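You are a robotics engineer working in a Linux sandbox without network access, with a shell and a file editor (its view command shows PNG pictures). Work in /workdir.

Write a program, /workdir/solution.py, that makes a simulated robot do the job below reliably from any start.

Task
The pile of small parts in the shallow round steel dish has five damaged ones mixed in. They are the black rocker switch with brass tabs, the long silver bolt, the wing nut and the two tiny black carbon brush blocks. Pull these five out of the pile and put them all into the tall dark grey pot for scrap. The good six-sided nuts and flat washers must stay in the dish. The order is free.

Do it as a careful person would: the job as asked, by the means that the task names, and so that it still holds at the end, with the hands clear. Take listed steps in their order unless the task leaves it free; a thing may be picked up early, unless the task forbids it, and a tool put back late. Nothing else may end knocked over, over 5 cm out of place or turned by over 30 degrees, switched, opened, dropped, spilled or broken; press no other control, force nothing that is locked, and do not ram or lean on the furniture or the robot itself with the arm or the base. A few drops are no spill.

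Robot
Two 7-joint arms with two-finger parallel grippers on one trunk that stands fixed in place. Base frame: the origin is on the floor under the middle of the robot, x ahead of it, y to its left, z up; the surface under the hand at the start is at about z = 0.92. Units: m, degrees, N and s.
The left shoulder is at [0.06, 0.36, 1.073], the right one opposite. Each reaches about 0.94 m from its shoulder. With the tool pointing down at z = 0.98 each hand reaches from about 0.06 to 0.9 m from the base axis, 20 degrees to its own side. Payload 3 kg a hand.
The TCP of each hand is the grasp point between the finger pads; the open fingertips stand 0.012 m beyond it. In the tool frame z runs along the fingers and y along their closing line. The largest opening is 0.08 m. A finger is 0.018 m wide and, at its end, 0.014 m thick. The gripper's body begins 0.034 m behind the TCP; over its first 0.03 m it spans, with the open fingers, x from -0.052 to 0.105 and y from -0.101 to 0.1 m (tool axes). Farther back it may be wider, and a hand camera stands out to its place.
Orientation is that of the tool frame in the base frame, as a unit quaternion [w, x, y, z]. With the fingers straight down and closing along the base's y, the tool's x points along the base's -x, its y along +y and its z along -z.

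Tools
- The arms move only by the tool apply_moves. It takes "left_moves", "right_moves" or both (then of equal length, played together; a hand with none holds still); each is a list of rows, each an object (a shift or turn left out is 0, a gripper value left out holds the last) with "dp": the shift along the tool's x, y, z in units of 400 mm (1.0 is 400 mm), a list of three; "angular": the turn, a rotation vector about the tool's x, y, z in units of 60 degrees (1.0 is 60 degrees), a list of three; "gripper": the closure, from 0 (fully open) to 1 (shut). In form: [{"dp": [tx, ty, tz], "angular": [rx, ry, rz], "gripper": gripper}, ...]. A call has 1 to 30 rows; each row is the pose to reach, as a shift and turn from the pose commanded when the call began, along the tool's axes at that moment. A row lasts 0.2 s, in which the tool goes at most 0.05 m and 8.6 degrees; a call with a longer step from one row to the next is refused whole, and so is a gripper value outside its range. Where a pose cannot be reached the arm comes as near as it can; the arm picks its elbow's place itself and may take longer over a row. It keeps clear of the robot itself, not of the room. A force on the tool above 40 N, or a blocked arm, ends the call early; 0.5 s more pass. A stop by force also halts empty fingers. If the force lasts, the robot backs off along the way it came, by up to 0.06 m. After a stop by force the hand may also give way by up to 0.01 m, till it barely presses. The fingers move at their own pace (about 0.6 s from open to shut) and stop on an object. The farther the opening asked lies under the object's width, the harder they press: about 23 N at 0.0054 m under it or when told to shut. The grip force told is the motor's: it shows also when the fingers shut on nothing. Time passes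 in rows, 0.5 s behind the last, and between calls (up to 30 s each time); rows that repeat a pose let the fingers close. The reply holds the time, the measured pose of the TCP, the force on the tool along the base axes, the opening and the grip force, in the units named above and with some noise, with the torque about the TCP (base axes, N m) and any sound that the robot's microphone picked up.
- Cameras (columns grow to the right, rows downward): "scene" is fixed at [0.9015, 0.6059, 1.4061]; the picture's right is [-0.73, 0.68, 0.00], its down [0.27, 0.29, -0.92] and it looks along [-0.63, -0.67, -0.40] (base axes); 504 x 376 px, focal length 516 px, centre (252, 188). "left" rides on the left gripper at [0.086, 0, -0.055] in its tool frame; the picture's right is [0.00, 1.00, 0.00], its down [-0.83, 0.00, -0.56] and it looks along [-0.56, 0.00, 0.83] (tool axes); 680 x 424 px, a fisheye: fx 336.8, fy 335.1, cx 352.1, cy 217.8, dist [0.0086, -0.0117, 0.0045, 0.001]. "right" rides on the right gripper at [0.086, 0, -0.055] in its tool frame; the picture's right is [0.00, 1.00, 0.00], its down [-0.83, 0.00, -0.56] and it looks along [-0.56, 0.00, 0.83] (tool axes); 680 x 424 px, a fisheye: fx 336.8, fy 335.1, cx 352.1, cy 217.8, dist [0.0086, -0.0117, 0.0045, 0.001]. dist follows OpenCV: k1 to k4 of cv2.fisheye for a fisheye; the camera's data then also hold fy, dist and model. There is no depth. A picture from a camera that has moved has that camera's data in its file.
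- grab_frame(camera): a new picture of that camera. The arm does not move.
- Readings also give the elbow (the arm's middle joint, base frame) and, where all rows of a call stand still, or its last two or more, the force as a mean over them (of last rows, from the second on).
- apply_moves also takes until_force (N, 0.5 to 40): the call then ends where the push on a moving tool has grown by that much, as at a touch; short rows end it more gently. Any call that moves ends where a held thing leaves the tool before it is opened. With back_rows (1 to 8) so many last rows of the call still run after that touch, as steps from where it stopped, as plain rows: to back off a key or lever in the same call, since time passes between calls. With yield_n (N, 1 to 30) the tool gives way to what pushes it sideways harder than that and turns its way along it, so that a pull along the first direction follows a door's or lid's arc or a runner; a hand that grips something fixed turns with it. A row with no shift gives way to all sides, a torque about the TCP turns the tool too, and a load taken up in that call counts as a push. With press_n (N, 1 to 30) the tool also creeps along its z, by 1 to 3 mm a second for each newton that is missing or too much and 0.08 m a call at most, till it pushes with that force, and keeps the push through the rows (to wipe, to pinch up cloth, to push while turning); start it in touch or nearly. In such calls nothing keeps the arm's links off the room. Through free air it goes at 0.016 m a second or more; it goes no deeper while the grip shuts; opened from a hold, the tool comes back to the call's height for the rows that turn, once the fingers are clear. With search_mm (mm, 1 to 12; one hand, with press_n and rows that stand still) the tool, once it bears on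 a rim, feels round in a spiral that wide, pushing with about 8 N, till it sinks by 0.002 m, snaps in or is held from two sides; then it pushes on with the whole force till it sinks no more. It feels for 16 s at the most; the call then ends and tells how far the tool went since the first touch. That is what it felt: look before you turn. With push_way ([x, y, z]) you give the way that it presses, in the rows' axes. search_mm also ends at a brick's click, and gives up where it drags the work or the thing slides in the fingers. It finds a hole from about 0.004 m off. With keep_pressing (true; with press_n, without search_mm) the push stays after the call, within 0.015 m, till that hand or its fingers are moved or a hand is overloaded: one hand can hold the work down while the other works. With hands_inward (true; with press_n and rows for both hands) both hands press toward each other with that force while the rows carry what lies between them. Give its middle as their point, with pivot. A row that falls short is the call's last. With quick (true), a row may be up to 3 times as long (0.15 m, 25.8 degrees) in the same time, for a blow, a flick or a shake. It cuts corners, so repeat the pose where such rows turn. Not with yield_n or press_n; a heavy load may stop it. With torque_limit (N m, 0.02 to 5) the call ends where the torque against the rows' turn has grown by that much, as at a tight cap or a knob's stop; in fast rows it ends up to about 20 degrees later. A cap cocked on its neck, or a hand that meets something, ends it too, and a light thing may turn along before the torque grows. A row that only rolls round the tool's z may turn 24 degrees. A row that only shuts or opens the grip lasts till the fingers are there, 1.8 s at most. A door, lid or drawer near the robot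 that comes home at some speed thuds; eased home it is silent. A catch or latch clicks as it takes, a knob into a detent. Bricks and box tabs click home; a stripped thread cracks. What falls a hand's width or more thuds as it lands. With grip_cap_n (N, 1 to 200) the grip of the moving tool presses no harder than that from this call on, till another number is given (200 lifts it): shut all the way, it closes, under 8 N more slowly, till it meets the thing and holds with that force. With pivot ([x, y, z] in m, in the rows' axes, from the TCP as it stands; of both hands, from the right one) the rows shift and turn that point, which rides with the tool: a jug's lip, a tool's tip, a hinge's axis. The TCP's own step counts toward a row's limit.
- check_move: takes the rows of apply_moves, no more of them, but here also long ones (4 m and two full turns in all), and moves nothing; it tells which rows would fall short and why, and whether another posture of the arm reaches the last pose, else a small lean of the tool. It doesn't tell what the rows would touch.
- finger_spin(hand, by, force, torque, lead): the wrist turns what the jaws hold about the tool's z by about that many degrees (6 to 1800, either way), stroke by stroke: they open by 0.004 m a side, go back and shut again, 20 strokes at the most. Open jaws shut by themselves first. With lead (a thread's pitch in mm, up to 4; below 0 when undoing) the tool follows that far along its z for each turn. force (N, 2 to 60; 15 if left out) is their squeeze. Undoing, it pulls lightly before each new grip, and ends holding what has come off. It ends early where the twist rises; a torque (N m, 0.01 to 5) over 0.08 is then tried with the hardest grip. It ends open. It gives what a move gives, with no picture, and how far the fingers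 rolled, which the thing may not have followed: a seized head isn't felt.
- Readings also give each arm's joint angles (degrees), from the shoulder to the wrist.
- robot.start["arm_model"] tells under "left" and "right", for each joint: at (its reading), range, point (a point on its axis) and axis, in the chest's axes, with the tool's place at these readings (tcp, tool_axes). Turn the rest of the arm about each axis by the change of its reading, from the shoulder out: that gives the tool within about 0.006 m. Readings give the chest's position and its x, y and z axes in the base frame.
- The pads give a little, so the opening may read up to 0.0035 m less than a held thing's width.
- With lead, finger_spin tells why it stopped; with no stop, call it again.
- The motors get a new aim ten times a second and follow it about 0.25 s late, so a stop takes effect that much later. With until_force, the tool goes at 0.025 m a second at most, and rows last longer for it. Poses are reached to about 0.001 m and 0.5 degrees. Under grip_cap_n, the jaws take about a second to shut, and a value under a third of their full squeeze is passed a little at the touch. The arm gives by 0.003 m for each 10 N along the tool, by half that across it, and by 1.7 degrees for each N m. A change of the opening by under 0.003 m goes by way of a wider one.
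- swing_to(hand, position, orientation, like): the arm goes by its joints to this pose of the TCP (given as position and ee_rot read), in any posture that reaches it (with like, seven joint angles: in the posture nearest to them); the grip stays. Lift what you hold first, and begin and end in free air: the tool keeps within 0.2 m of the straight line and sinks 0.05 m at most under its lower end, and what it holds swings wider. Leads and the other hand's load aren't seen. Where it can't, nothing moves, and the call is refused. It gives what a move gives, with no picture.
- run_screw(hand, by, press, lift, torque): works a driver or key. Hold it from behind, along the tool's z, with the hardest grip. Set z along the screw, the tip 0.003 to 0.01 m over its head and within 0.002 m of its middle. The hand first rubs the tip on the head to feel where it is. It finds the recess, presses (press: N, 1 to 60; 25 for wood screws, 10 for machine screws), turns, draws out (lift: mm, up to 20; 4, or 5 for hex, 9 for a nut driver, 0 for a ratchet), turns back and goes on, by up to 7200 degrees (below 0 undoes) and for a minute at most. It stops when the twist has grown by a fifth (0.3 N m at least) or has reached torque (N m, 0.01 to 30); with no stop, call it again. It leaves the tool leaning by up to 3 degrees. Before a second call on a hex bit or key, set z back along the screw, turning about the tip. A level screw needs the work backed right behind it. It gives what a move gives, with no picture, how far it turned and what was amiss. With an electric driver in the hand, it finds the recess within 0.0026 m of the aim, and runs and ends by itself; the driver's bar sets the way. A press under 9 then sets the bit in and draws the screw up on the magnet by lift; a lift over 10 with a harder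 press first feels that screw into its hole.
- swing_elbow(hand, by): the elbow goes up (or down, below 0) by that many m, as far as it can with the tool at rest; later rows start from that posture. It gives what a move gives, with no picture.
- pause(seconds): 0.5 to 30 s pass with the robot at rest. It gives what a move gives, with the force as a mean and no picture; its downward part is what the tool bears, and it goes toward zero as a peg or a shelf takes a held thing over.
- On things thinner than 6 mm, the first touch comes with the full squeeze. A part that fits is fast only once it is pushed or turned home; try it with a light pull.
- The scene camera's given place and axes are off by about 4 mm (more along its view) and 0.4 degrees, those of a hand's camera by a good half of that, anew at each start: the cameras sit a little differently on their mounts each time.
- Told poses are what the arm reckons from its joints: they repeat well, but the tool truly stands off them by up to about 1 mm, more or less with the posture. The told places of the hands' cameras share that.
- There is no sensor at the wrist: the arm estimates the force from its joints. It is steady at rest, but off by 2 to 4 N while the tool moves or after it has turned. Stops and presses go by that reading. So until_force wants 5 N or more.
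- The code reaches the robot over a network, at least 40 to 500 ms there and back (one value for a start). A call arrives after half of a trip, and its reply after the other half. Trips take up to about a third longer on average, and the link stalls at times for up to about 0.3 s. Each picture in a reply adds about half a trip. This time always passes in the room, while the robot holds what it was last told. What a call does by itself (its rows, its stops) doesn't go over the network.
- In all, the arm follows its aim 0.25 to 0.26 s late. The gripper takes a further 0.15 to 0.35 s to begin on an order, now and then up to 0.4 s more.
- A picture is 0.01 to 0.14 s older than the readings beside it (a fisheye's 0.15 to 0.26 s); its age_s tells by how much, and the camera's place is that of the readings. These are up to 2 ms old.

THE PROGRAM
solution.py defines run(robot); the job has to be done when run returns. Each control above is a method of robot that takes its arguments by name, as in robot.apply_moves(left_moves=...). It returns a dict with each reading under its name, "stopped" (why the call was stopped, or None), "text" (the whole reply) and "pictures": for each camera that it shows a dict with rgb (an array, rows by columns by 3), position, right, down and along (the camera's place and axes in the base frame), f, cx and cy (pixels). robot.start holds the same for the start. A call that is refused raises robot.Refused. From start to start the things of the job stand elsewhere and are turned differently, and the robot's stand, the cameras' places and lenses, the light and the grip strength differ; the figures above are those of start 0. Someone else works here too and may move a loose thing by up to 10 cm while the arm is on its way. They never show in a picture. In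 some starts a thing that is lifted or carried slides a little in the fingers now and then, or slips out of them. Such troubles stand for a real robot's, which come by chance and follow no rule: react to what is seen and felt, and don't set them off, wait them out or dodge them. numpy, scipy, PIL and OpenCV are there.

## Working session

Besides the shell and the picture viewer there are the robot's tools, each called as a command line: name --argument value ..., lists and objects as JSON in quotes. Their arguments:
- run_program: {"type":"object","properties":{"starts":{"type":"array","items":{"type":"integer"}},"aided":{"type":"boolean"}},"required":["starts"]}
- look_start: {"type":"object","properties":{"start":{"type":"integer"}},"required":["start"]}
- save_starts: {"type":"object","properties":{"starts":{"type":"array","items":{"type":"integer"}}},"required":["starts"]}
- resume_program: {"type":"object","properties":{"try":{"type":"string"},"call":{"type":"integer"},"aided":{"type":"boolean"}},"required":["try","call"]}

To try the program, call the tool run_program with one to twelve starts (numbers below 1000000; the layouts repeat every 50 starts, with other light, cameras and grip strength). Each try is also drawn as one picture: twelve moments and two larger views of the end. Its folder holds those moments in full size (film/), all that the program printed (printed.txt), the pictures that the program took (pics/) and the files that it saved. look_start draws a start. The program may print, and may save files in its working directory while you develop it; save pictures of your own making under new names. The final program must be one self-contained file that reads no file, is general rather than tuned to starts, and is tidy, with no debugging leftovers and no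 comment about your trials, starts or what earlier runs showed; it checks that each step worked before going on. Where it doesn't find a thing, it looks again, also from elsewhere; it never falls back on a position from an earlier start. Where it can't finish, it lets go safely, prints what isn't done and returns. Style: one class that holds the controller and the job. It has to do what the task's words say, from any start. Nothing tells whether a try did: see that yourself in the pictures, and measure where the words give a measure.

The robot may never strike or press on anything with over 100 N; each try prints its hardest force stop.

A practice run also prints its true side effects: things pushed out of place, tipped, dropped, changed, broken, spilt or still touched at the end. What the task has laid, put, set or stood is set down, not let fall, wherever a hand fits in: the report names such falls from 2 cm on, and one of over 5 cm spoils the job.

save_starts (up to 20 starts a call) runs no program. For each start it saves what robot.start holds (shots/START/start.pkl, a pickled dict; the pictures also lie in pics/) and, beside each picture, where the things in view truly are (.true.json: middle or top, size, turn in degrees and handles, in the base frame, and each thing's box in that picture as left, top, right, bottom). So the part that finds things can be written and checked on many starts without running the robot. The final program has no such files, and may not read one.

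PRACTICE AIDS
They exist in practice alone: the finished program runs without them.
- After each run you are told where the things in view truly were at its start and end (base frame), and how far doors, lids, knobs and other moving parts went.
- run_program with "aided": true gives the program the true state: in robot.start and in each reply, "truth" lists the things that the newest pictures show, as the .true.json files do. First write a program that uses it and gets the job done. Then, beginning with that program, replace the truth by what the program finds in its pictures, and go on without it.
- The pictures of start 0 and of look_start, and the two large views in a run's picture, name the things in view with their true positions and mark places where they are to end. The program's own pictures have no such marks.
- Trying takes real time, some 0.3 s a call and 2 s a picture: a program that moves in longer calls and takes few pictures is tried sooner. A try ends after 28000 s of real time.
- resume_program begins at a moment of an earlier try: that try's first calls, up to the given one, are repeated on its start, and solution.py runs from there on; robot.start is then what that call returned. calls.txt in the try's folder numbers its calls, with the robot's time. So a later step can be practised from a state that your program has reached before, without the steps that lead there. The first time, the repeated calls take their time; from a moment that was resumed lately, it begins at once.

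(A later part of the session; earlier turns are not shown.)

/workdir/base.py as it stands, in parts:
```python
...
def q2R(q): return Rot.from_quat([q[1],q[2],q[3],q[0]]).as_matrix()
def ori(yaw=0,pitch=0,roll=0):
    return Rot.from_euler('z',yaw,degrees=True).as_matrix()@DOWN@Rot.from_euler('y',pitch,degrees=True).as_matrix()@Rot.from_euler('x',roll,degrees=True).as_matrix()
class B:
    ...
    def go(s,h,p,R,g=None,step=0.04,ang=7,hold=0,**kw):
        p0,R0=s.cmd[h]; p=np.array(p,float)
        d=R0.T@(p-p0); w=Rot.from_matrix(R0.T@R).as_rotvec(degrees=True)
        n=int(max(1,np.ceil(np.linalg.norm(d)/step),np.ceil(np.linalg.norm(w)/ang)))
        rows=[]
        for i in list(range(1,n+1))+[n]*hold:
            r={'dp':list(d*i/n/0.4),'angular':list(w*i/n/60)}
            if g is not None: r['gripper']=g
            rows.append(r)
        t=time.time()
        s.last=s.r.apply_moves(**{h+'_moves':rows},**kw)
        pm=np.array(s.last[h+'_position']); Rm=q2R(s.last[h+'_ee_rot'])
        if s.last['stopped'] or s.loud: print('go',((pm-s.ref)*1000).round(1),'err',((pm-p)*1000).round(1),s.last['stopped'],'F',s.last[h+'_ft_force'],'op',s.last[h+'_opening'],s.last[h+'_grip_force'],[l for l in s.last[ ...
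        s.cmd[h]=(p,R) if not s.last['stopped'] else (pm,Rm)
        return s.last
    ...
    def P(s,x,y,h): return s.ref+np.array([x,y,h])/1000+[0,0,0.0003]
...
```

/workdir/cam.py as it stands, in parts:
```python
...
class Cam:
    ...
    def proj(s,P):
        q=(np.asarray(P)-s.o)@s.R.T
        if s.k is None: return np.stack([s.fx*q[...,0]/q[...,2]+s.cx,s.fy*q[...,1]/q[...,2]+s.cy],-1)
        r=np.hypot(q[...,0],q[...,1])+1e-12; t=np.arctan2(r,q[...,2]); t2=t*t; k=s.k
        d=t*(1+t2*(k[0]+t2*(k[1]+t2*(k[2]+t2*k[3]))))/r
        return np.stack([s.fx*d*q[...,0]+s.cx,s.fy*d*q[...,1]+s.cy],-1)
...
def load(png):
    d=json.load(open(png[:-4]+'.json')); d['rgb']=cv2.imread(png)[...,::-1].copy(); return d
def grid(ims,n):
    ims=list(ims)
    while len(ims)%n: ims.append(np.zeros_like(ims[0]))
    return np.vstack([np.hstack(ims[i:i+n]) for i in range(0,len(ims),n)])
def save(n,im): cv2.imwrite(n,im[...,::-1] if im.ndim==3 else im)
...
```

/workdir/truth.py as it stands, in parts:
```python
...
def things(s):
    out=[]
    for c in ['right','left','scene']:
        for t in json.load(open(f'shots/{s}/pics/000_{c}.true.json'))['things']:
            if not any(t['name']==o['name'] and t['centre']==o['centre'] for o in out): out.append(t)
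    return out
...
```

```bash
cd /workdir; cat > /tmp/a.py <<'E'
import sys; sys.path.insert(0,'/workdir')
from cam import *
L=pickle.load(open('runs/009_start8/log.pkl','rb'))
print([(i,r['tag']) for i,r in enumerate(L)])
ims=[]
for r in L:
    if r['tag'] in('odd',):
        c=Cam(list(r['pictures'].values())[0])
        d=[t for t in r['truth'] if 'dish' in t['name']][0]['centre']
        u,v=c.proj(np.array([d[0],d[1],0.94])).astype(int)
        im=cv2.copyMakeBorder(c.rgb,200,200,200,200,cv2.BORDER_CONSTANT)[v+200-140:v+200+140,u+200-170:u+200+170]
        ims.append(cv2.resize(im,None,fx=2.2,fy=2.2,interpolation=cv2.INTER_CUBIC))
        print(c.o,c.R[2],u,v)
save('v/a.png',grid(ims[:4],2))
E
python3 /tmp/a.py
```

```text
[(0, 'over'), (1, 'mid'), (2, 's0'), (3, 's0'), (4, 's0'), (5, 's0'), (6, 'pre'), (7, 'hover'), (8, 'held'), (9, 'lost'), (10, 'lost2'), (11, 'pre'), (12, 'odd'), (13, 'odd'), (14, 'odd'), (15, 'odd'), (16, 'hover'), (17, 'held'), (18, 'pot'), (19, 'pot2'), (20, 'in'), (21, 'after'), (22, 'pre'), (23, 'odd'), (24, 'odd'), (25, 'odd'), (26, 'odd'), (27, 'hover'), (28, 'held'), (29, 'pot'), (30, 'pot2'), (31, 'in'), (32, 'after'), (33, 'pre'), (34, 'odd'), (35, 'odd'), (36, 'odd'), (37, 'odd'), (38, 'hover'), (39, 'held'), (40, 'pot'), (41, 'pot2'), (42, 'in'), (43, 'after'), (44, 'pre'), (45, 'odd'), (46, 'odd'), (47, 'odd'), (48, 'odd'), (49, 'hover'), (50, 'held'), (51, 'pot'), (52, 'pot2'), (53, 'in'), (54, 'after'), (55, 'pre'), (56, 'odd'), (57, 'odd'), (58, 'odd'), (59, 'odd'), (60, 'hover'), (61, 'held'), (62, 'pot'), (63, 'pot2'), (64, 'in'), (65, 'after'), (66, 'final')]
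[ 0.6585 -0.0222  1.092 ] [-0.5285  0.1959 -0.8261] 396 263
[0.6078 0.0879 1.0926] [-0.1957 -0.5283 -0.8262] 262 229
[0.4974 0.0367 1.0921] [ 0.5275 -0.1925 -0.8274] 293 92
[ 0.5485 -0.0726  1.0924] [ 0.1939  0.5256 -0.8284] 456 143
[ 0.618  -0.003   1.0921] [-0.5261  0.1925 -0.8284] 435 226
[0.5678 0.1068 1.0919] [-0.1971 -0.5293 -0.8253] 313 257
[0.4574 0.0548 1.0923] [ 0.5275 -0.1935 -0.8273] 259 149
[ 0.5089 -0.0544  1.0925] [ 0.1933  0.5273 -0.8274] 403 102
[ 0.5893 -0.0348  1.0918] [-0.5289  0.1941 -0.8262] 421 213
[0.5387 0.0751 1.0926] [-0.1943 -0.5249 -0.8287] 326 247
[0.4288 0.0239 1.0924] [ 0.5264 -0.1966 -0.8272] 278 163
[ 0.4799 -0.0861  1.0922] [ 0.1937  0.5278 -0.827 ] 384 119
[ 0.5934 -0.08    1.0924] [-0.528   0.1958 -0.8264] 348 237
[0.5424 0.0304 1.092 ] [-0.1956 -0.5277 -0.8266] 291 185
[ 0.4325 -0.0209  1.0925] [ 0.5261 -0.1944 -0.8279] 358 132
[ 0.4841 -0.1303  1.0921] [ 0.1899  0.5267 -0.8286] 412 193
[ 0.5952 -0.0923  1.0924] [-0.5282  0.189  -0.8278] 327 246
[0.5443 0.0174 1.0925] [-0.1944 -0.5281 -0.8266] 277 165
[ 0.4345 -0.0335  1.0917] [ 0.5289 -0.1975 -0.8253] 382 118
[ 0.4857 -0.1433  1.0923] [ 0.1925  0.5251 -0.829 ] 421 212
```

View /workdir/v/a.png

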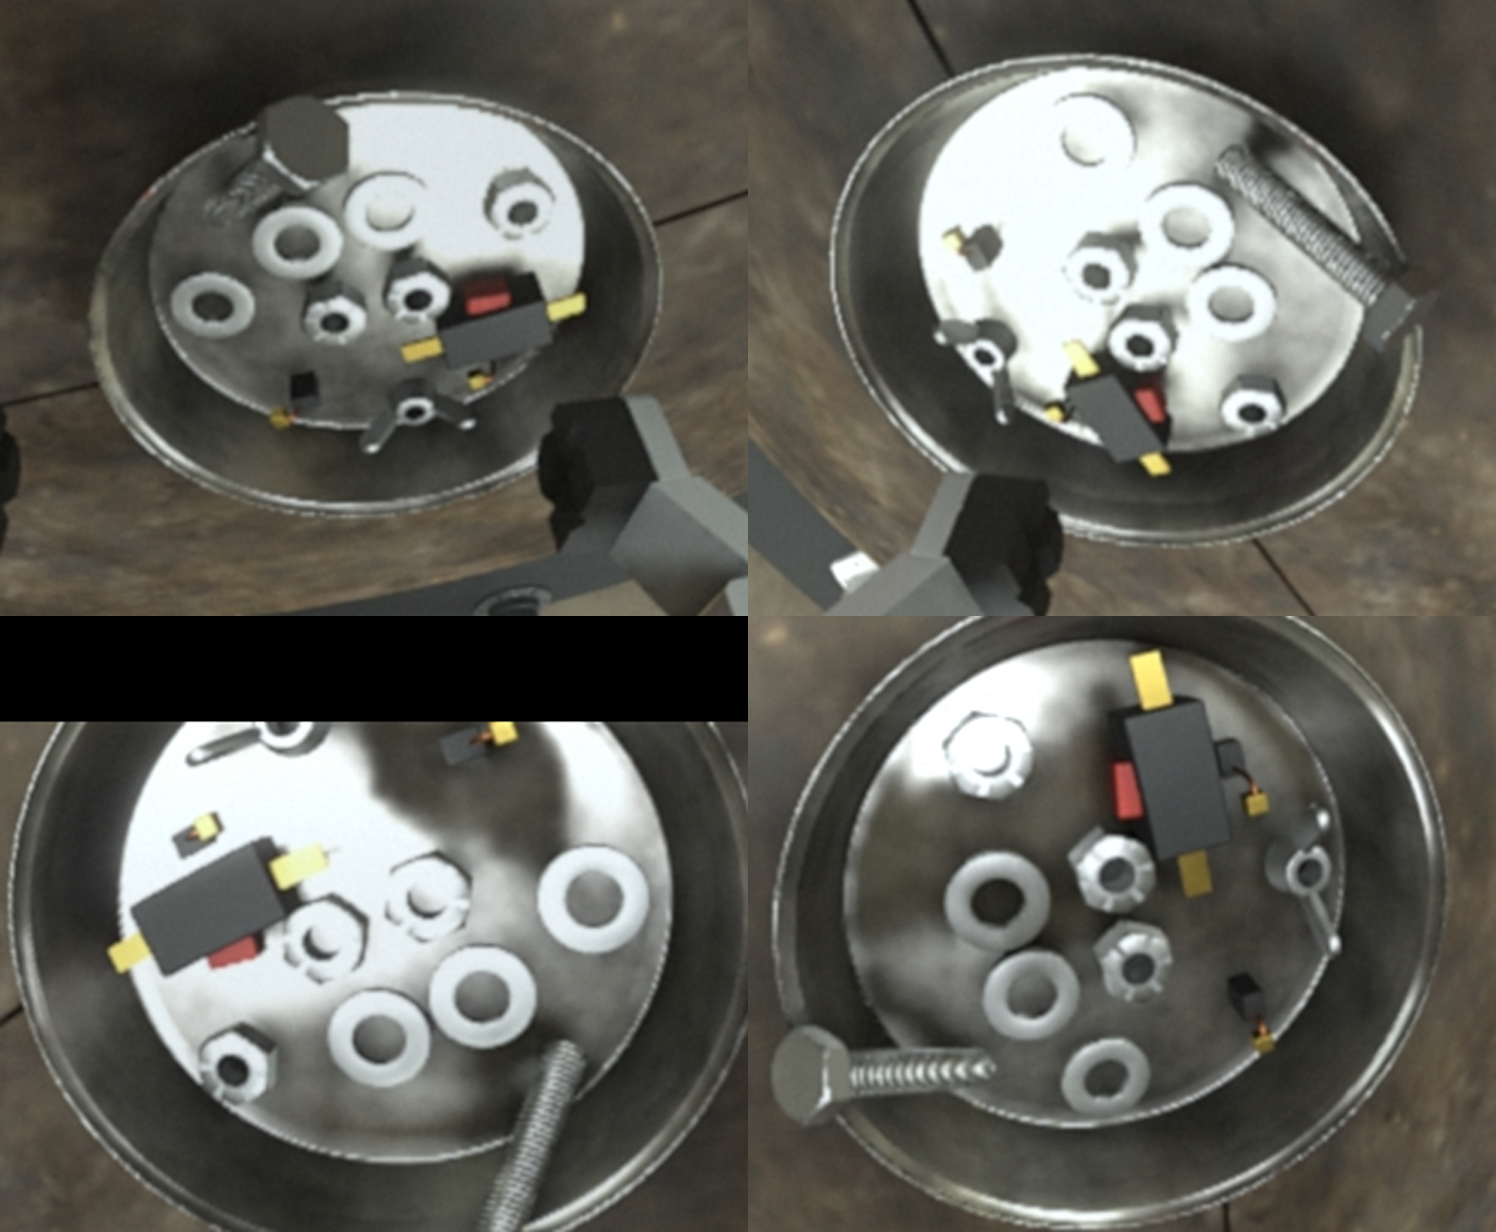

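```bash
cd /workdir; cat truth.py | head -20; cat > /tmp/a.py <<'E'
import sys; sys.path.insert(0,'/workdir')
from cam import *
np.set_printoptions(suppress=True,precision=3,linewidth=160)
for s in (1,2,3,5,6,8,12):
    L=pickle.load(open(f'runs/009_start{s}/log.pkl','rb'))
    for key in('dish','pot'):
        last=None; out=[]
        for i,r in enumerate(L):
            t=[t for t in r['truth'] if key in t['name']]
            if t:
                c=np.array(t[0]['centre'][:2])
                if last is None or np.linalg.norm(c-last)>0.012: out.append((i,r['tag'],c.tolist()))
                last=c
        print(s,key,out)
rows=[]
for s in range(50):
    T={}
    for f in glob.glob(f'shots/{s}/**/*.true.json',recursive=True)+glob.glob(f'shots/{s}/*.true.json'):
        j=json.load(open(f)); j=j if isinstance(j,list) else j.get('things',j)
        for t in j:
            if 'centre' in t: T[t['name']]=t['centre']
    d=[v for k,v in T.items() if 'dish' in k][0]; p=[v for k,v in T.items() if 'pot' in k][0]
    f=lambda q,sy:np.hypot(q[0]-.06,q[1]-sy*.36)
    rows.append((s,d[0],d[1],p[0],p[1],f(d,1),f(p,1),f(d,-1),f(p,-1)))
rows=np.array(rows); np.save('layouts.npy',rows); print(rows[np.argsort(-rows[:,5])][:8]); print(rows[np.argsort(rows[:,6])][:3])
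st=pickle.load(open('shots/0/start.pkl','rb')); print([j['range'] for j in st['arm_model']['left']['joints']] if 'joints' in st['arm_model']['left'] else st['arm_model']['left'].keys())
E
python3 /tmp/a.py
```

```text
import json,glob,sys,pickle
def things(s):
    out=[]
    for c in ['right','left','scene']:
        for t in json.load(open(f'shots/{s}/pics/000_{c}.true.json'))['things']:
            if not any(t['name']==o['name'] and t['centre']==o['centre'] for o in out): out.append(t)
    return out
if __name__=='__main__':
  for s in sys.argv[1:]:
    d=pickle.load(open(f'shots/{s}/start.pkl','rb'))
    print('==',s,d['left_position'],d['right_position'],d['chest position'],d['chest axes'][0], d['pictures']['scene']['position'])
    for t in sorted(things(s),key=lambda t:t['name']):
        print('  ',t['name'],t['centre'],t.get('size'),t.get('yaw'),t.get('tilt'),t.get('foot_top_z'))
1 dish [(0, 'over', [0.52, -0.05]), (40, 'held', [0.534, -0.033])]
1 pot [(0, 'over', [0.35, 0.255])]
2 dish [(0, 'over', [0.47, -0.05])]
2 pot [(0, 'over', [0.466, 0.315])]
3 dish [(0, 'over', [0.52, -0.1]), (44, 'lost', [0.472, -0.079])]
3 pot [(0, 'over', [0.529, 0.107]), (34, 'pre', [0.52, -0.114]), (35, 'hover', [0.5, -0.129]), (40, 'odd', [0.519, -0.102]), (42, 'odd', [0.496, -0.097]), (43, 'hover', [0.486, -0.085]), (44, 'lost', [0.457, -0.092])]
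5 dish [(0, 'over', [0.47, -0.05]), (40, 'held', [0.491, -0.038])]
5 pot [(0, 'over', [0.613, 0.236])]
6 dish [(0, 'over', [0.47, -0.1])]
6 pot [(0, 'over', [0.494, 0.119])]
8 dish [(0, 'over', [0.52, 0.0]), (17, 'held', [0.5, -0.01]), (28, 'held', [0.482, -0.036])]
8 pot [(0, 'over', [0.435, 0.418])]
12 dish [(0, 'over', [0.52, -0.1])]
12 pot [(0, 'over', [0.447, 0.161])]Traceback (most recent call last):
  File "/tmp/a.py", line 22, in <module>
    d=[v for k,v in T.items() if 'dish' in k][0]; p=[v for k,v in T.items() if 'pot' in k][0]
      ~~~~~~~~~~~~~~~~~~~~~~~~~~~~~~~~~~~~~~~^^^
IndexError: list index out of range
```

```bash
cd /workdir; cat > /tmp/a.py <<'E'
import sys; sys.path.insert(0,'/workdir')
from cam import *
from truth import things
np.set_printoptions(suppress=True,precision=3,linewidth=160)
rows=[]
for s in range(50):
    T={t['name']:t['centre'] for t in things(s) if 'centre' in t}
    d=[v for k,v in T.items() if 'dish' in k]; p=[v for k,v in T.items() if 'pot' in k]
    if not d or not p: print(s,'missing',len(d),len(p)); continue
    d=d[0];p=p[0]
    f=lambda q,sy:np.hypot(q[0]-.06,q[1]-sy*.36)
    rows.append((s,d[0],d[1],p[0],p[1],f(d,1),f(p,1),f(d,-1),f(p,-1)))
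rows=np.array(rows); np.save('layouts.npy',rows); print(rows[np.argsort(-rows[:,5])][:8]); print(rows[np.argsort(rows[:,6])][:3])
st=pickle.load(open('shots/0/start.pkl','rb')); m=st['arm_model']['left']; print(type(m), list(m.keys()) if isinstance(m,dict) else len(m)); print(str(m)[:1500])
E
python3 /tmp/a.py
```

```text
3 missing 0 1
12 missing 0 1
16 missing 0 1
22 missing 0 1
24 missing 0 1
26 missing 0 1
28 missing 0 1
35 missing 0 1
40 missing 0 1
41 missing 0 1
45 missing 0 1
46 missing 0 1
[[ 7.     0.62  -0.2    0.666  0.18   0.792  0.632  0.582  0.812]
 [29.     0.52  -0.1    0.412  0.116  0.651  0.428  0.528  0.592]
 [ 1.     0.52  -0.05   0.35   0.255  0.616  0.308  0.555  0.68 ]
 [ 0.     0.52  -0.05   0.576  0.261  0.616  0.525  0.555  0.807]
 [13.     0.52  -0.05   0.377  0.088  0.616  0.418  0.555  0.549]
 [23.     0.52  -0.05   0.472  0.156  0.616  0.46   0.555  0.66 ]
 [19.     0.52  -0.05   0.407  0.265  0.616  0.36   0.555  0.715]
 [ 9.     0.52  -0.05   0.462  0.125  0.616  0.466  0.555  0.63 ]]
[[20.     0.47  -0.05   0.299  0.258  0.58   0.26   0.514  0.663]
 [39.     0.52  -0.05   0.346  0.3    0.616  0.292  0.555  0.719]
 [10.     0.47   0.     0.363  0.318  0.546  0.306  0.546  0.743]]
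<class 'dict'> ['at', 'range', 'point', 'axis', 'slides', 'tcp', 'tool_axes']
{'at': [6.34, -21.53, 7.22, 108.52, 2.65, 92.76, 13.29], 'range': [[-164.0, 164.0], [-99.0, 99.0], [-164.0, 164.0], [6.0, 174.0], [-164.0, 164.0], [-33.0, 179.0], [-209.0, 119.0]], 'point': [[0.06, 0.36, 0.0], [0.06, 0.36, 0.0], [-0.0552, 0.3728, 0.294], [0.0193, 0.3541, 0.324], [0.3878, 0.2638, 0.4254], [0.3878, 0.2638, 0.4254], [0.4737, 0.2437, 0.3185]], 'axis': [[0.0, 0.0, -1.0], [0.1105, 0.9939, 0.0], [0.3647, -0.0405, -0.9302], [0.2257, 0.9731, 0.0461], [-0.9724, 0.2279, -0.0497], [0.2282, 0.9736, 0.0], [-0.0016, 0.0004, 1.0]], 'slides': [False, False, False, False, False, False, False], 'tcp': [0.4738, 0.2436, 0.2185], 'tool_axes': [[-1.0, -0.0017, -0.0016], [-0.0017, 1.0, -0.0004], [0.0016, -0.0004, -1.0]]}
```

```bash
cd /workdir; python3 - <<'E'
s=open('base.py').read()
s=s.replace("""        t=time.time()
        s.last=s.r.apply_moves(**{h+'_moves':rows},**kw)
""","""        if len(rows)>30:
            s.go(h,(p0+p)/2,R0@Rot.from_rotvec(w/2,degrees=True).as_matrix(),g,step,ang,**kw); return s.go(h,p,R,g,step,ang,hold,**kw)
        s.last=s.r.apply_moves(**{h+'_moves':rows},**kw)
""")
open('base.py','w').write(s)
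E
cat base.py > solution.py; cat >> solution.py <<'E'
def run(robot):
    b=B(robot)
    def find(key,cam):
        r=robot.grab_frame(camera=cam); t=[t for t in r['truth'] if key in t['name']]
        return np.array(t[0]['centre']) if t else None
    c=find('pot','left')
    def show(h,tag):
        r=b.last; p=np.array(r[h+'_position']); Rm=q2R(r[h+'_ee_rot'])
        print(tag,'err',((p-b.want[0])*1000).round(1),Rot.from_matrix(b.want[1].T@Rm).as_rotvec(degrees=True).round(1),r[h+'_joint angles'],r['chest position'],r['chest axes'][0],r['stopped'])
    def chk(h,p,R):
        p0,R0=b.cmd[h]; print(p,robot.check_move(**{h+'_moves':[{'dp':list(R0.T@(np.array(p)-p0)/0.4),'angular':list(Rot.from_matrix(R0.T@R).as_rotvec(degrees=True)/60)}]})['text'][:300])
    if c[0]>0.65:
        b.go('right',[0.3,-0.45,1.3],ori(0))
        for p in ([0.55,-0.13,1.04],[0.62,-0.2,1.04],[0.62,-0.2,0.99],[0.645,-0.2,0.99],[0.669,-0.2,0.99],[0.69,-0.22,0.99],[0.55,-0.13,1.06]):
            b.want=(np.array(p),ori(-90)); chk('left',*b.want); b.go('left',*b.want,hold=2); show('left',p)
        b.go('left',[0.3,0.45,1.3],ori(0))
        for p,R in (([0.55,0.0,1.08],ori(90)),([0.666,0.18,1.08],ori(90)),([0.666,0.18,1.04],ori(90)),([0.666,0.18,1.04],ori(42,-8)),([0.666,0.18,1.04],ori(42,8))):
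            b.want=(np.array(p),R); chk('right',*b.want); b.go('right',*b.want,hold=2); show('right',p)
        return
    R=ori(0)
    for _ in range(2):
        b.go('left',[c[0],c[1],1.06],R,g=1,hold=2); c=find('pot','left')
    for d,far in (([0,-1,0],0.032),([-1,0,0],0.036)):
      for t in (8,18,28,36,43):
        z=1.015+0.012-t/1000
        b.go('left',[c[0],c[1],b.cmd['left'][0][2]],R,step=0.02)
        b.go('left',[c[0],c[1],z],R,step=0.02)
        p=np.array([c[0],c[1],z])+np.array(d)*far
        r=b.go('left',p,R,step=0.003,hold=2); c=find('pot','left')
        rel=((np.array(r['left_position'])-c)[:2]*1000).round(1)
        print(d,'depth',t,'rel',rel,'z',r['left_position'][2],r['left_ft_force'])
        if np.hypot(*rel)>45: return
    b.go('left',[c[0],c[1],0.984],R)
    r=b.go('left',[c[0],c[1],0.975],R,step=0.001,until_force=5); print('body touch',r['left_position'],r['left_ft_force'])
    b.go('left',[c[0],c[1],0.9835],R)
    for op in (8,20,26,32,38,44):
        r=b.go('left',[c[0],c[1]+0.004,0.9835],R,g=1-op/80,hold=4); print(op,r['left_opening'],r['left_grip_force'],r['left_ft_force'],((np.array(r['left_position'])-find('pot','left'))[:2]*1000).round(1))
    b.go('left',[c[0],c[1]+0.004,0.9835],R,g=1,hold=4)
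    b.go('left',[c[0],c[1],1.06],R)
E
```

```text
(no output)
```

run_program --starts '[2,7]' --aided true

```text
start 2: the program ran to its end; ended at 113 s after 62 calls; force stops 0; side effects: quench pot was pushed out of place; picture: runs/011_start2/film.png
truly, at the start (base frame, m): spare switch middle [0.452, -0.08, 0.941], turned 90.0 degrees; steel quench pot middle [0.466, 0.315, 0.968], turned -62.0 degrees; bolt middle [0.519, -0.048, 0.943], turned 88.0 degrees; worn carbon brush middle [0.436, -0.076, 0.941], turned 91.0 degrees; used carbon brush middle [0.442, -0.017, 0.942], turned 90.0 degrees; wing nut middle [0.422, -0.05, 0.944], turned 90.0 degrees; nut middle [0.488, -0.095, 0.938], turned 90.0 degrees; spare switch rocker middle [0.463, -0.08, 0.941], turned to -10.0 degrees (shut -10.0, open 10.0); washer middle [0.5, -0.064, 0.935], turned 90.0 degrees; nut middle [0.469, -0.062, 0.938], turned 90.0 degrees; pin spanner middle [0.681, 0.093, 0.924], turned 96.0 degrees; steel parts dish middle [0.47, -0.05, 0.941], turned 90.0 degrees; nut middle [0.469, -0.038, 0.938], turned 90.0 degrees; washer middle [0.5, -0.036, 0.935], turned 90.0 degrees; washer middle [0.482, -0.006, 0.935], turned 90.0 degrees; dusting brush middle [0.61, -0.41, 0.928], turned 98.0 degrees
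truly, at the end (base frame, m): spare switch middle [0.452, -0.08, 0.941], turned 90.0 degrees; steel quench pot middle [0.424, 0.272, 0.968], turned -60.0 degrees; bolt middle [0.519, -0.048, 0.943], turned 88.0 degrees; worn carbon brush middle [0.436, -0.076, 0.941], turned 91.0 degrees; used carbon brush middle [0.442, -0.017, 0.942], turned 90.0 degrees; wing nut middle [0.422, -0.05, 0.944], turned 90.0 degrees; washer middle [0.482, -0.006, 0.935], turned 90.0 degrees; nut middle [0.469, -0.038, 0.938], turned 90.0 degrees; pin spanner middle [0.681, 0.093, 0.924], turned 96.0 degrees; washer middle [0.5, -0.036, 0.935], turned 90.0 degrees; steel parts dish middle [0.47, -0.05, 0.941], turned 90.0 degrees; nut middle [0.469, -0.062, 0.938], turned 90.0 degrees; grinder plug middle [0.76, 0.259, 0.933], turned 110.0 degrees; washer middle [0.5, -0.064, 0.935], turned 90.0 degrees; combination pliers handle middle [0.747, 0.366, 0.929], turned to 0.0 degrees (shut 0.0, open 32.0); spare switch rocker middle [0.463, -0.08, 0.941], turned to -10.0 degrees (shut -10.0, open 10.0)
truly, parts that move: spare switch rocker turns from -10 (shut) to 10 (open) degrees: -10 at the start, -10 to -10 on the way, -10 at the end; combination pliers handle turns from 0 (shut) to 32 (open) degrees: 0 at the start, 0 to 0 on the way, 0 at the end
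[0, -1, 0] depth 8 rel [  1.1 -26.7] z 1.0196 [0.7, 2.1, -1.1]
[0, -1, 0] depth 18 rel [  0.9 -26.5] z 1.0097 [1.2, 0.2, 0.5]
[0, -1, 0] depth 28 rel [ -0.4 -25.8] z 0.9989 [2.5, 0.4, -0.5]
[0, -1, 0] depth 36 rel [ -0.1 -17.9] z 0.9914 [1.9, 2.1, -0.8]
[0, -1, 0] depth 43 rel [ -0.2 -15.5] z 0.9843 [1.4, 1.3, 1.2]
[-1, 0, 0] depth 8 rel [-30.3  -0.8] z 1.019 [3.1, -1.3, 0.1]
[-1, 0, 0] depth 18 rel [-29.6  -0.6] z 1.0093 [2.5, 0.5, 0.2]
[-1, 0, 0] depth 28 rel [-28.7   0.4] z 0.9994 [3.0, 1.0, 0.2]
[-1, 0, 0] depth 36 rel [-26.5   0.8] z 0.9918 [3.7, 0.2, 0.0]
[-1, 0, 0] depth 43 rel [-23.1   0.9] z 0.9842 [2.1, 0.2, -1.2]
go [-95.5 319.1  35.6] err [0.5 0.1 6.6] stopped in row 5 (left hand): the force on the tool changed by as much as was asked; the commanded pose now lies on the row's line, as far along as the tool got F [0.3, 1.4, 1.5] op 0.0 23.7 []
body touch [0.4245, 0.2691, 0.9816] [0.3, 1.4, 1.5]
8 0.0079 0.2 [-0.6, 0.1, 0.1] [-0.2  3.7]
20 0.02 0.1 [-1.2, 0.8, 0.4] [-0.2  3.7]
26 0.0259 0.0 [-1.0, 0.7, 1.1] [0.8 1.7]
32 0.029 0.0 [0.7, 1.0, -0.1] [-0.1 -0.2]
38 0.0292 0.1 [-0.3, 1.3, -1.0] [-0.2  0.5]
44 0.0292 0.1 [-0.8, 1.1, -0.3] [-0.1  0.4]

start 7: the program ran to its end; ended at 35 s after 27 calls; force stops 0; side effects: none; picture: runs/011_start7/film.png
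truly, at the start (base frame, m): spare switch middle [0.602, -0.23, 0.941], turned 90.0 degrees; steel quench pot middle [0.666, 0.18, 0.968], turned -92.0 degrees; bolt middle [0.669, -0.198, 0.943], turned 88.0 degrees; worn carbon brush middle [0.586, -0.226, 0.941], turned 91.0 degrees; used carbon brush middle [0.592, -0.167, 0.942], turned 90.0 degrees; wing nut middle [0.572, -0.2, 0.944], turned 90.0 degrees; spare switch rocker middle [0.613, -0.23, 0.941], turned to -10.0 degrees (shut -10.0, open 10.0); nut middle [0.638, -0.245, 0.938], turned 90.0 degrees; nut middle [0.619, -0.212, 0.938], turned 90.0 degrees; washer middle [0.632, -0.156, 0.935], turned 90.0 degrees; washer middle [0.65, -0.214, 0.935], turned 90.0 degrees; steel parts dish middle [0.62, -0.2, 0.941], turned 90.0 degrees; nut middle [0.619, -0.188, 0.938], turned 90.0 degrees
truly, at the end (base frame, m): spare switch middle [0.602, -0.23, 0.941], turned 90.0 degrees; steel quench pot middle [0.666, 0.18, 0.968], turned -92.0 degrees; bolt middle [0.669, -0.198, 0.943], turned 88.0 degrees; worn carbon brush middle [0.586, -0.226, 0.941], turned 91.0 degrees; used carbon brush middle [0.592, -0.167, 0.942], turned 90.0 degrees; wing nut middle [0.572, -0.2, 0.944], turned 90.0 degrees; combination pliers handle middle [0.897, 0.216, 0.929], turned to 0.0 degrees (shut 0.0, open 32.0); grinder plug middle [0.91, 0.109, 0.933], turned 110.0 degrees; combination pliers middle [0.882, 0.244, 0.929], turned -2.0 degrees; pin spanner middle [0.831, -0.057, 0.924], turned 96.0 degrees; washer middle [0.632, -0.156, 0.935], turned 90.0 degrees; insulating tape middle [0.9, 0.32, 0.929], turned 90.0 degrees; washer middle [0.65, -0.186, 0.935], turned 90.0 degrees; nut middle [0.619, -0.188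, 0.938], turned 90.0 degrees; steel parts dish middle [0.62, -0.2, 0.941], turned 90.0 degrees; nut middle [0.619, -0.212, 0.938], turned 90.0 degrees
truly, parts that move: spare switch rocker turns from -10 (shut) to 10 (open) degrees: -10 at the start, -10 to -10 on the way, -10 at the end; brush box flap turns from 0 (shut) to 130 (open) degrees: -0 at the start, -0 to -0 on the way, -0 at the end; combination pliers handle turns from 0 (shut) to 32 (open) degrees: 0 at the start, 0 to 0 on the way, 0 at the end
es)
[0.645, -0.2, 0.99] err [-13.3   4.    0. ] [-0.1 -0.2  0. ] [40.8, 66.3, 12.5, 25.8, -11.3, 88.2, -43.8] [0.0001, -0.0001, 1.073] [1.0, 0.0, 0.0] None
[ 0.669 -0.2    0.99 ] left hand would fall short: row 1 (row 1: the arm is stretched; short by 0.023 m and 0.0 degrees; no clear posture reaches the last pose from here; it does with the tool turned by [0.0, -30.0, 0.0] degrees about the base axes)
[0.669, -0.2, 0.99] err [-36.5   5.3  -0.4] [-0.1 -0.1  0. ] [40.7, 66.0, 12.3, 26.4, -11.2, 88.0, -43.9] [0.0001, -0.0, 1.073] [1.0, 0.0, 0.0] None
[ 0.69 -0.22  0.99] left hand would fall short: row 1 (row 1: the arm is stretched; short by 0.029 m and 0.0 degrees; no clear posture reaches the last pose from here; it does with the tool turned by [-21.0, -21.0, 0.0] degrees about the base axes)
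[0.69, -0.22, 0.99] err [-57.7  25.5  -1.5] [ 0.  -0.2  0. ] [40.9, 66.9, 12.2, 24.9, -11.2, 88.7, -44.0] [0.0001, -0.0, 1.073] [1.0, 0.0, 0.0] None
[ 0.55 -0.13  1.06] every row is in reach
[0.55, -0.13, 1.06] err [-58.3  25.6  -1.6] [-0.2 -0.   0. ] [31.1, 16.1, 17.8, 100.0, -5.5, 64.6, -39.4] [0.0001, -0.0, 1.073] [1.0, 0.0001, 0.0] None
[0.55 0.   1.08] every row is in reach
[0.55, 0.0, 1.08] err [1.2 0.2 0.1] [-0.2 -0.2  0.2] [23.0, 10.5, 14.2, 104.0, -2.5, 65.9, -51.9] [0.0001, -0.0, 1.073] [1.0, 0.0, 0.0] None
[0.666 0.18  1.08 ] right hand would fall short: row 1 (row 1: the arm is stretched; short by 0.039 m and 0.0 degrees; no clear posture reaches the last pose from here; it does with the tool turned by [21.0, -21.0, 0.0] degrees about the base axes)
[0.666, 0.18, 1.08] err [-20.5 -32.9  -0.6] [-0.2 -0.2  0.2] [37.0, 57.6, 12.7, 28.3, -10.4, 94.7, -46.8] [0.0001, 0.0001, 1.073] [1.0, 0.0001, 0.0] None
[0.666 0.18  1.04 ] every row is in reach
[0.666, 0.18, 1.04] err [-20.2 -33.2   0.2] [-0.2 -0.2  0.2] [34.2, 50.7, 13.8, 46.9, -10.5, 83.4, -45.6] [0.0001, -0.0, 1.073] [1.0, 0.0, 0.0] None
[0.666 0.18  1.04 ] every row is in reach
[0.666, 0.18, 1.04] err [-20.5 -33.1  -0.1] [ 0.   0.3 -0.1] [36.0, 40.5, 7.5, 65.8, -5.3, 66.3, 1.2] [0.0001, -0.0, 1.073] [1.0, 0.0, 0.0] None
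[0.666 0.18  1.04 ] right hand would fall short: row 1 (row 1: the arm is stretched; short by 0.0 m and 6.0 degrees; no clear posture reaches the last pose from here; it does with the tool turned by [30.0, -2.0, -3.0] degrees about the base axes)
[0.666, 0.18, 1.04] err [-21.2 -32.9   0. ] [-0.1 -5.1  0. ] [39.2, 61.7, 6.5, 25.6, -5.5, 95.7, 0.0] [0.0001, -0.0, 1.073] [1.0, 0.0, 0.0] None
```

```bash
cd /workdir; python3 - <<'E'
s=open('base.py').read()
s=s.replace("s.cmd[h]=(p,R) if not s.last['stopped'] else (pm,Rm)","s.cmd[h]=(pm,Rm)")
s=s.replace("""        if s.last['stopped'] or s.loud: print(""","""        if s.loud: print(""")
open('base.py','w').write(s)
E
cat base.py > collect.py; cat >> collect.py <<'E'
def pm(h,w): return np.sqrt((62+0.33*h)**2-w*w)-14.3
def run(robot):
    b=B(robot); rng=np.random.default_rng(int(abs(robot.start['pictures']['left']['position'][0]*1e6+robot.start['pictures']['scene']['position'][0]*1e5)))
    known={}
    def snap(cam,tag):
        r=robot.grab_frame(camera=cam); r['tag']=tag; r['state']={k:v for k,v in b.last.items() if k not in('truth','pictures')}; b.log.append(r)
        for t in r['truth']: known[t['name']]=t
        return r
    def at(key): return np.array([t for n,t in known.items() if key in n][0]['centre'])
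    def turn(yaw0,yaw1,p):
        n=int(np.ceil(abs(yaw1-yaw0)/120)) or 1; p0=b.cmd['left'][0]
        for i in range(1,n+1): b.go('left',p0+(np.array(p)-p0)*i/n,ori(yaw0+(yaw1-yaw0)*i/n),ang=8.2)
        st['yaw']=yaw1
    st={'yaw':0}
    def survey(c,tag,z=1.04):
        az=np.degrees(np.arctan2(c[1]-.36,c[0]-.06)); ys=az+np.linspace(-190,85,6)
        if abs(ys[-1]-st['yaw'])<abs(ys[0]-st['yaw']): ys=ys[::-1]
        for y in ys: turn(st['yaw'],y,[c[0],c[1],z]); snap('left',tag)
    b.log.append({'tag':'start','pictures':robot.start['pictures'],'truth':robot.start['truth']})
    b.go('right',[0.33,-0.25,1.25],ori(0)); b.go('left',[0.33,0.25,1.25],ori(0))
    snap('right','over'); snap('left','over')
    b.go('right',[0.3,-0.42,1.28],ori(0))
    d=at('dish'); b.go('left',[d[0],d[1],1.12],ori(0)); snap('left','mid'); d=at('dish')
    survey(d,'s0')
    grips={'bolt':(13,[(pm(h,11)+.4-6.5,-2,h) for h in (22,12,4.5)]),'used':(13,[(-28,31,20),(-28,31,3)]),'wing':(10,[(-(pm(h,19)+.4-5),10,h) for h in (24,16,9)]),
           'switch':(23,[(-18,-10.5,20),(-18,-10.5,8.7)]),'worn':(14,[(-32,-25,20),(-32,-25,2.5)])}
    mode=rng.choice(['dish','bench'],p=[.65,.35]); order=['bolt','used','wing','switch','worn']
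    stash=[]
    for k,name in enumerate(order):
        op,path=grips[name]; d=at('dish'); b.ref=np.array([d[0],d[1],0.946]); R=ori(-90)
        b.go('left',b.cmd['left'][0],b.cmd['left'][1],g=1-op/80,hold=3)
        turn(st['yaw'],-90,b.P(path[0][0],path[0][1],55)); snap('left','hover')
        b.go('left',b.P(*path[0]),R,step=0.02)
        for q in path[1:]: b.go('left',b.P(*q),R,step=0.004,until_force=10)
        b.go('left',b.cmd['left'][0],R,g=1,hold=4)
        b.go('left',b.P(path[-1][0],path[-1][1],55),R,step=0.01); snap('left','held')
        pot=at('pot'); u=(pot-d)[:2]; L=np.linalg.norm(u); u/=L
        if mode=='bench':
            v=np.array([-u[1],u[0]]); q=d[:2]+u*rng.uniform(0.07,max(0.1,L-0.06))+v*rng.uniform(-.03,.03)
            if np.linalg.norm(q-pot[:2])<0.075: q=d[:2]+np.array([-0.11,rng.uniform(-.05,.03)])
        else:
            a=rng.uniform(-1.6,1.6) if k<4 else rng.uniform(-3.1,3.1); q=d[:2]+rng.uniform(0.01,0.055)*np.array([np.cos(a),np.sin(a)])
        z=rng.uniform(1.035,1.06); b.go('left',[*b.cmd['left'][0][:2],z],R)
        turn(-90,-90+rng.uniform(-70,70),[q[0],q[1],z])
        b.go('left',b.cmd['left'][0],b.cmd['left'][1],g=0,hold=3)
        if mode=='bench':
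            if k in(1,4): survey(q,'bench%d'%k,1.06)
        elif k>0: survey(at('dish'),'s%d'%k)
    pot=at('pot'); b.go('left',[*b.cmd['left'][0][:2],1.1],b.cmd['left'][1]); turn(st['yaw'],-30,[pot[0],pot[1],1.1]); snap('left','pot')
    print(mode); b.save()
E
cp collect.py solution.py
```

```text
(no output)
```

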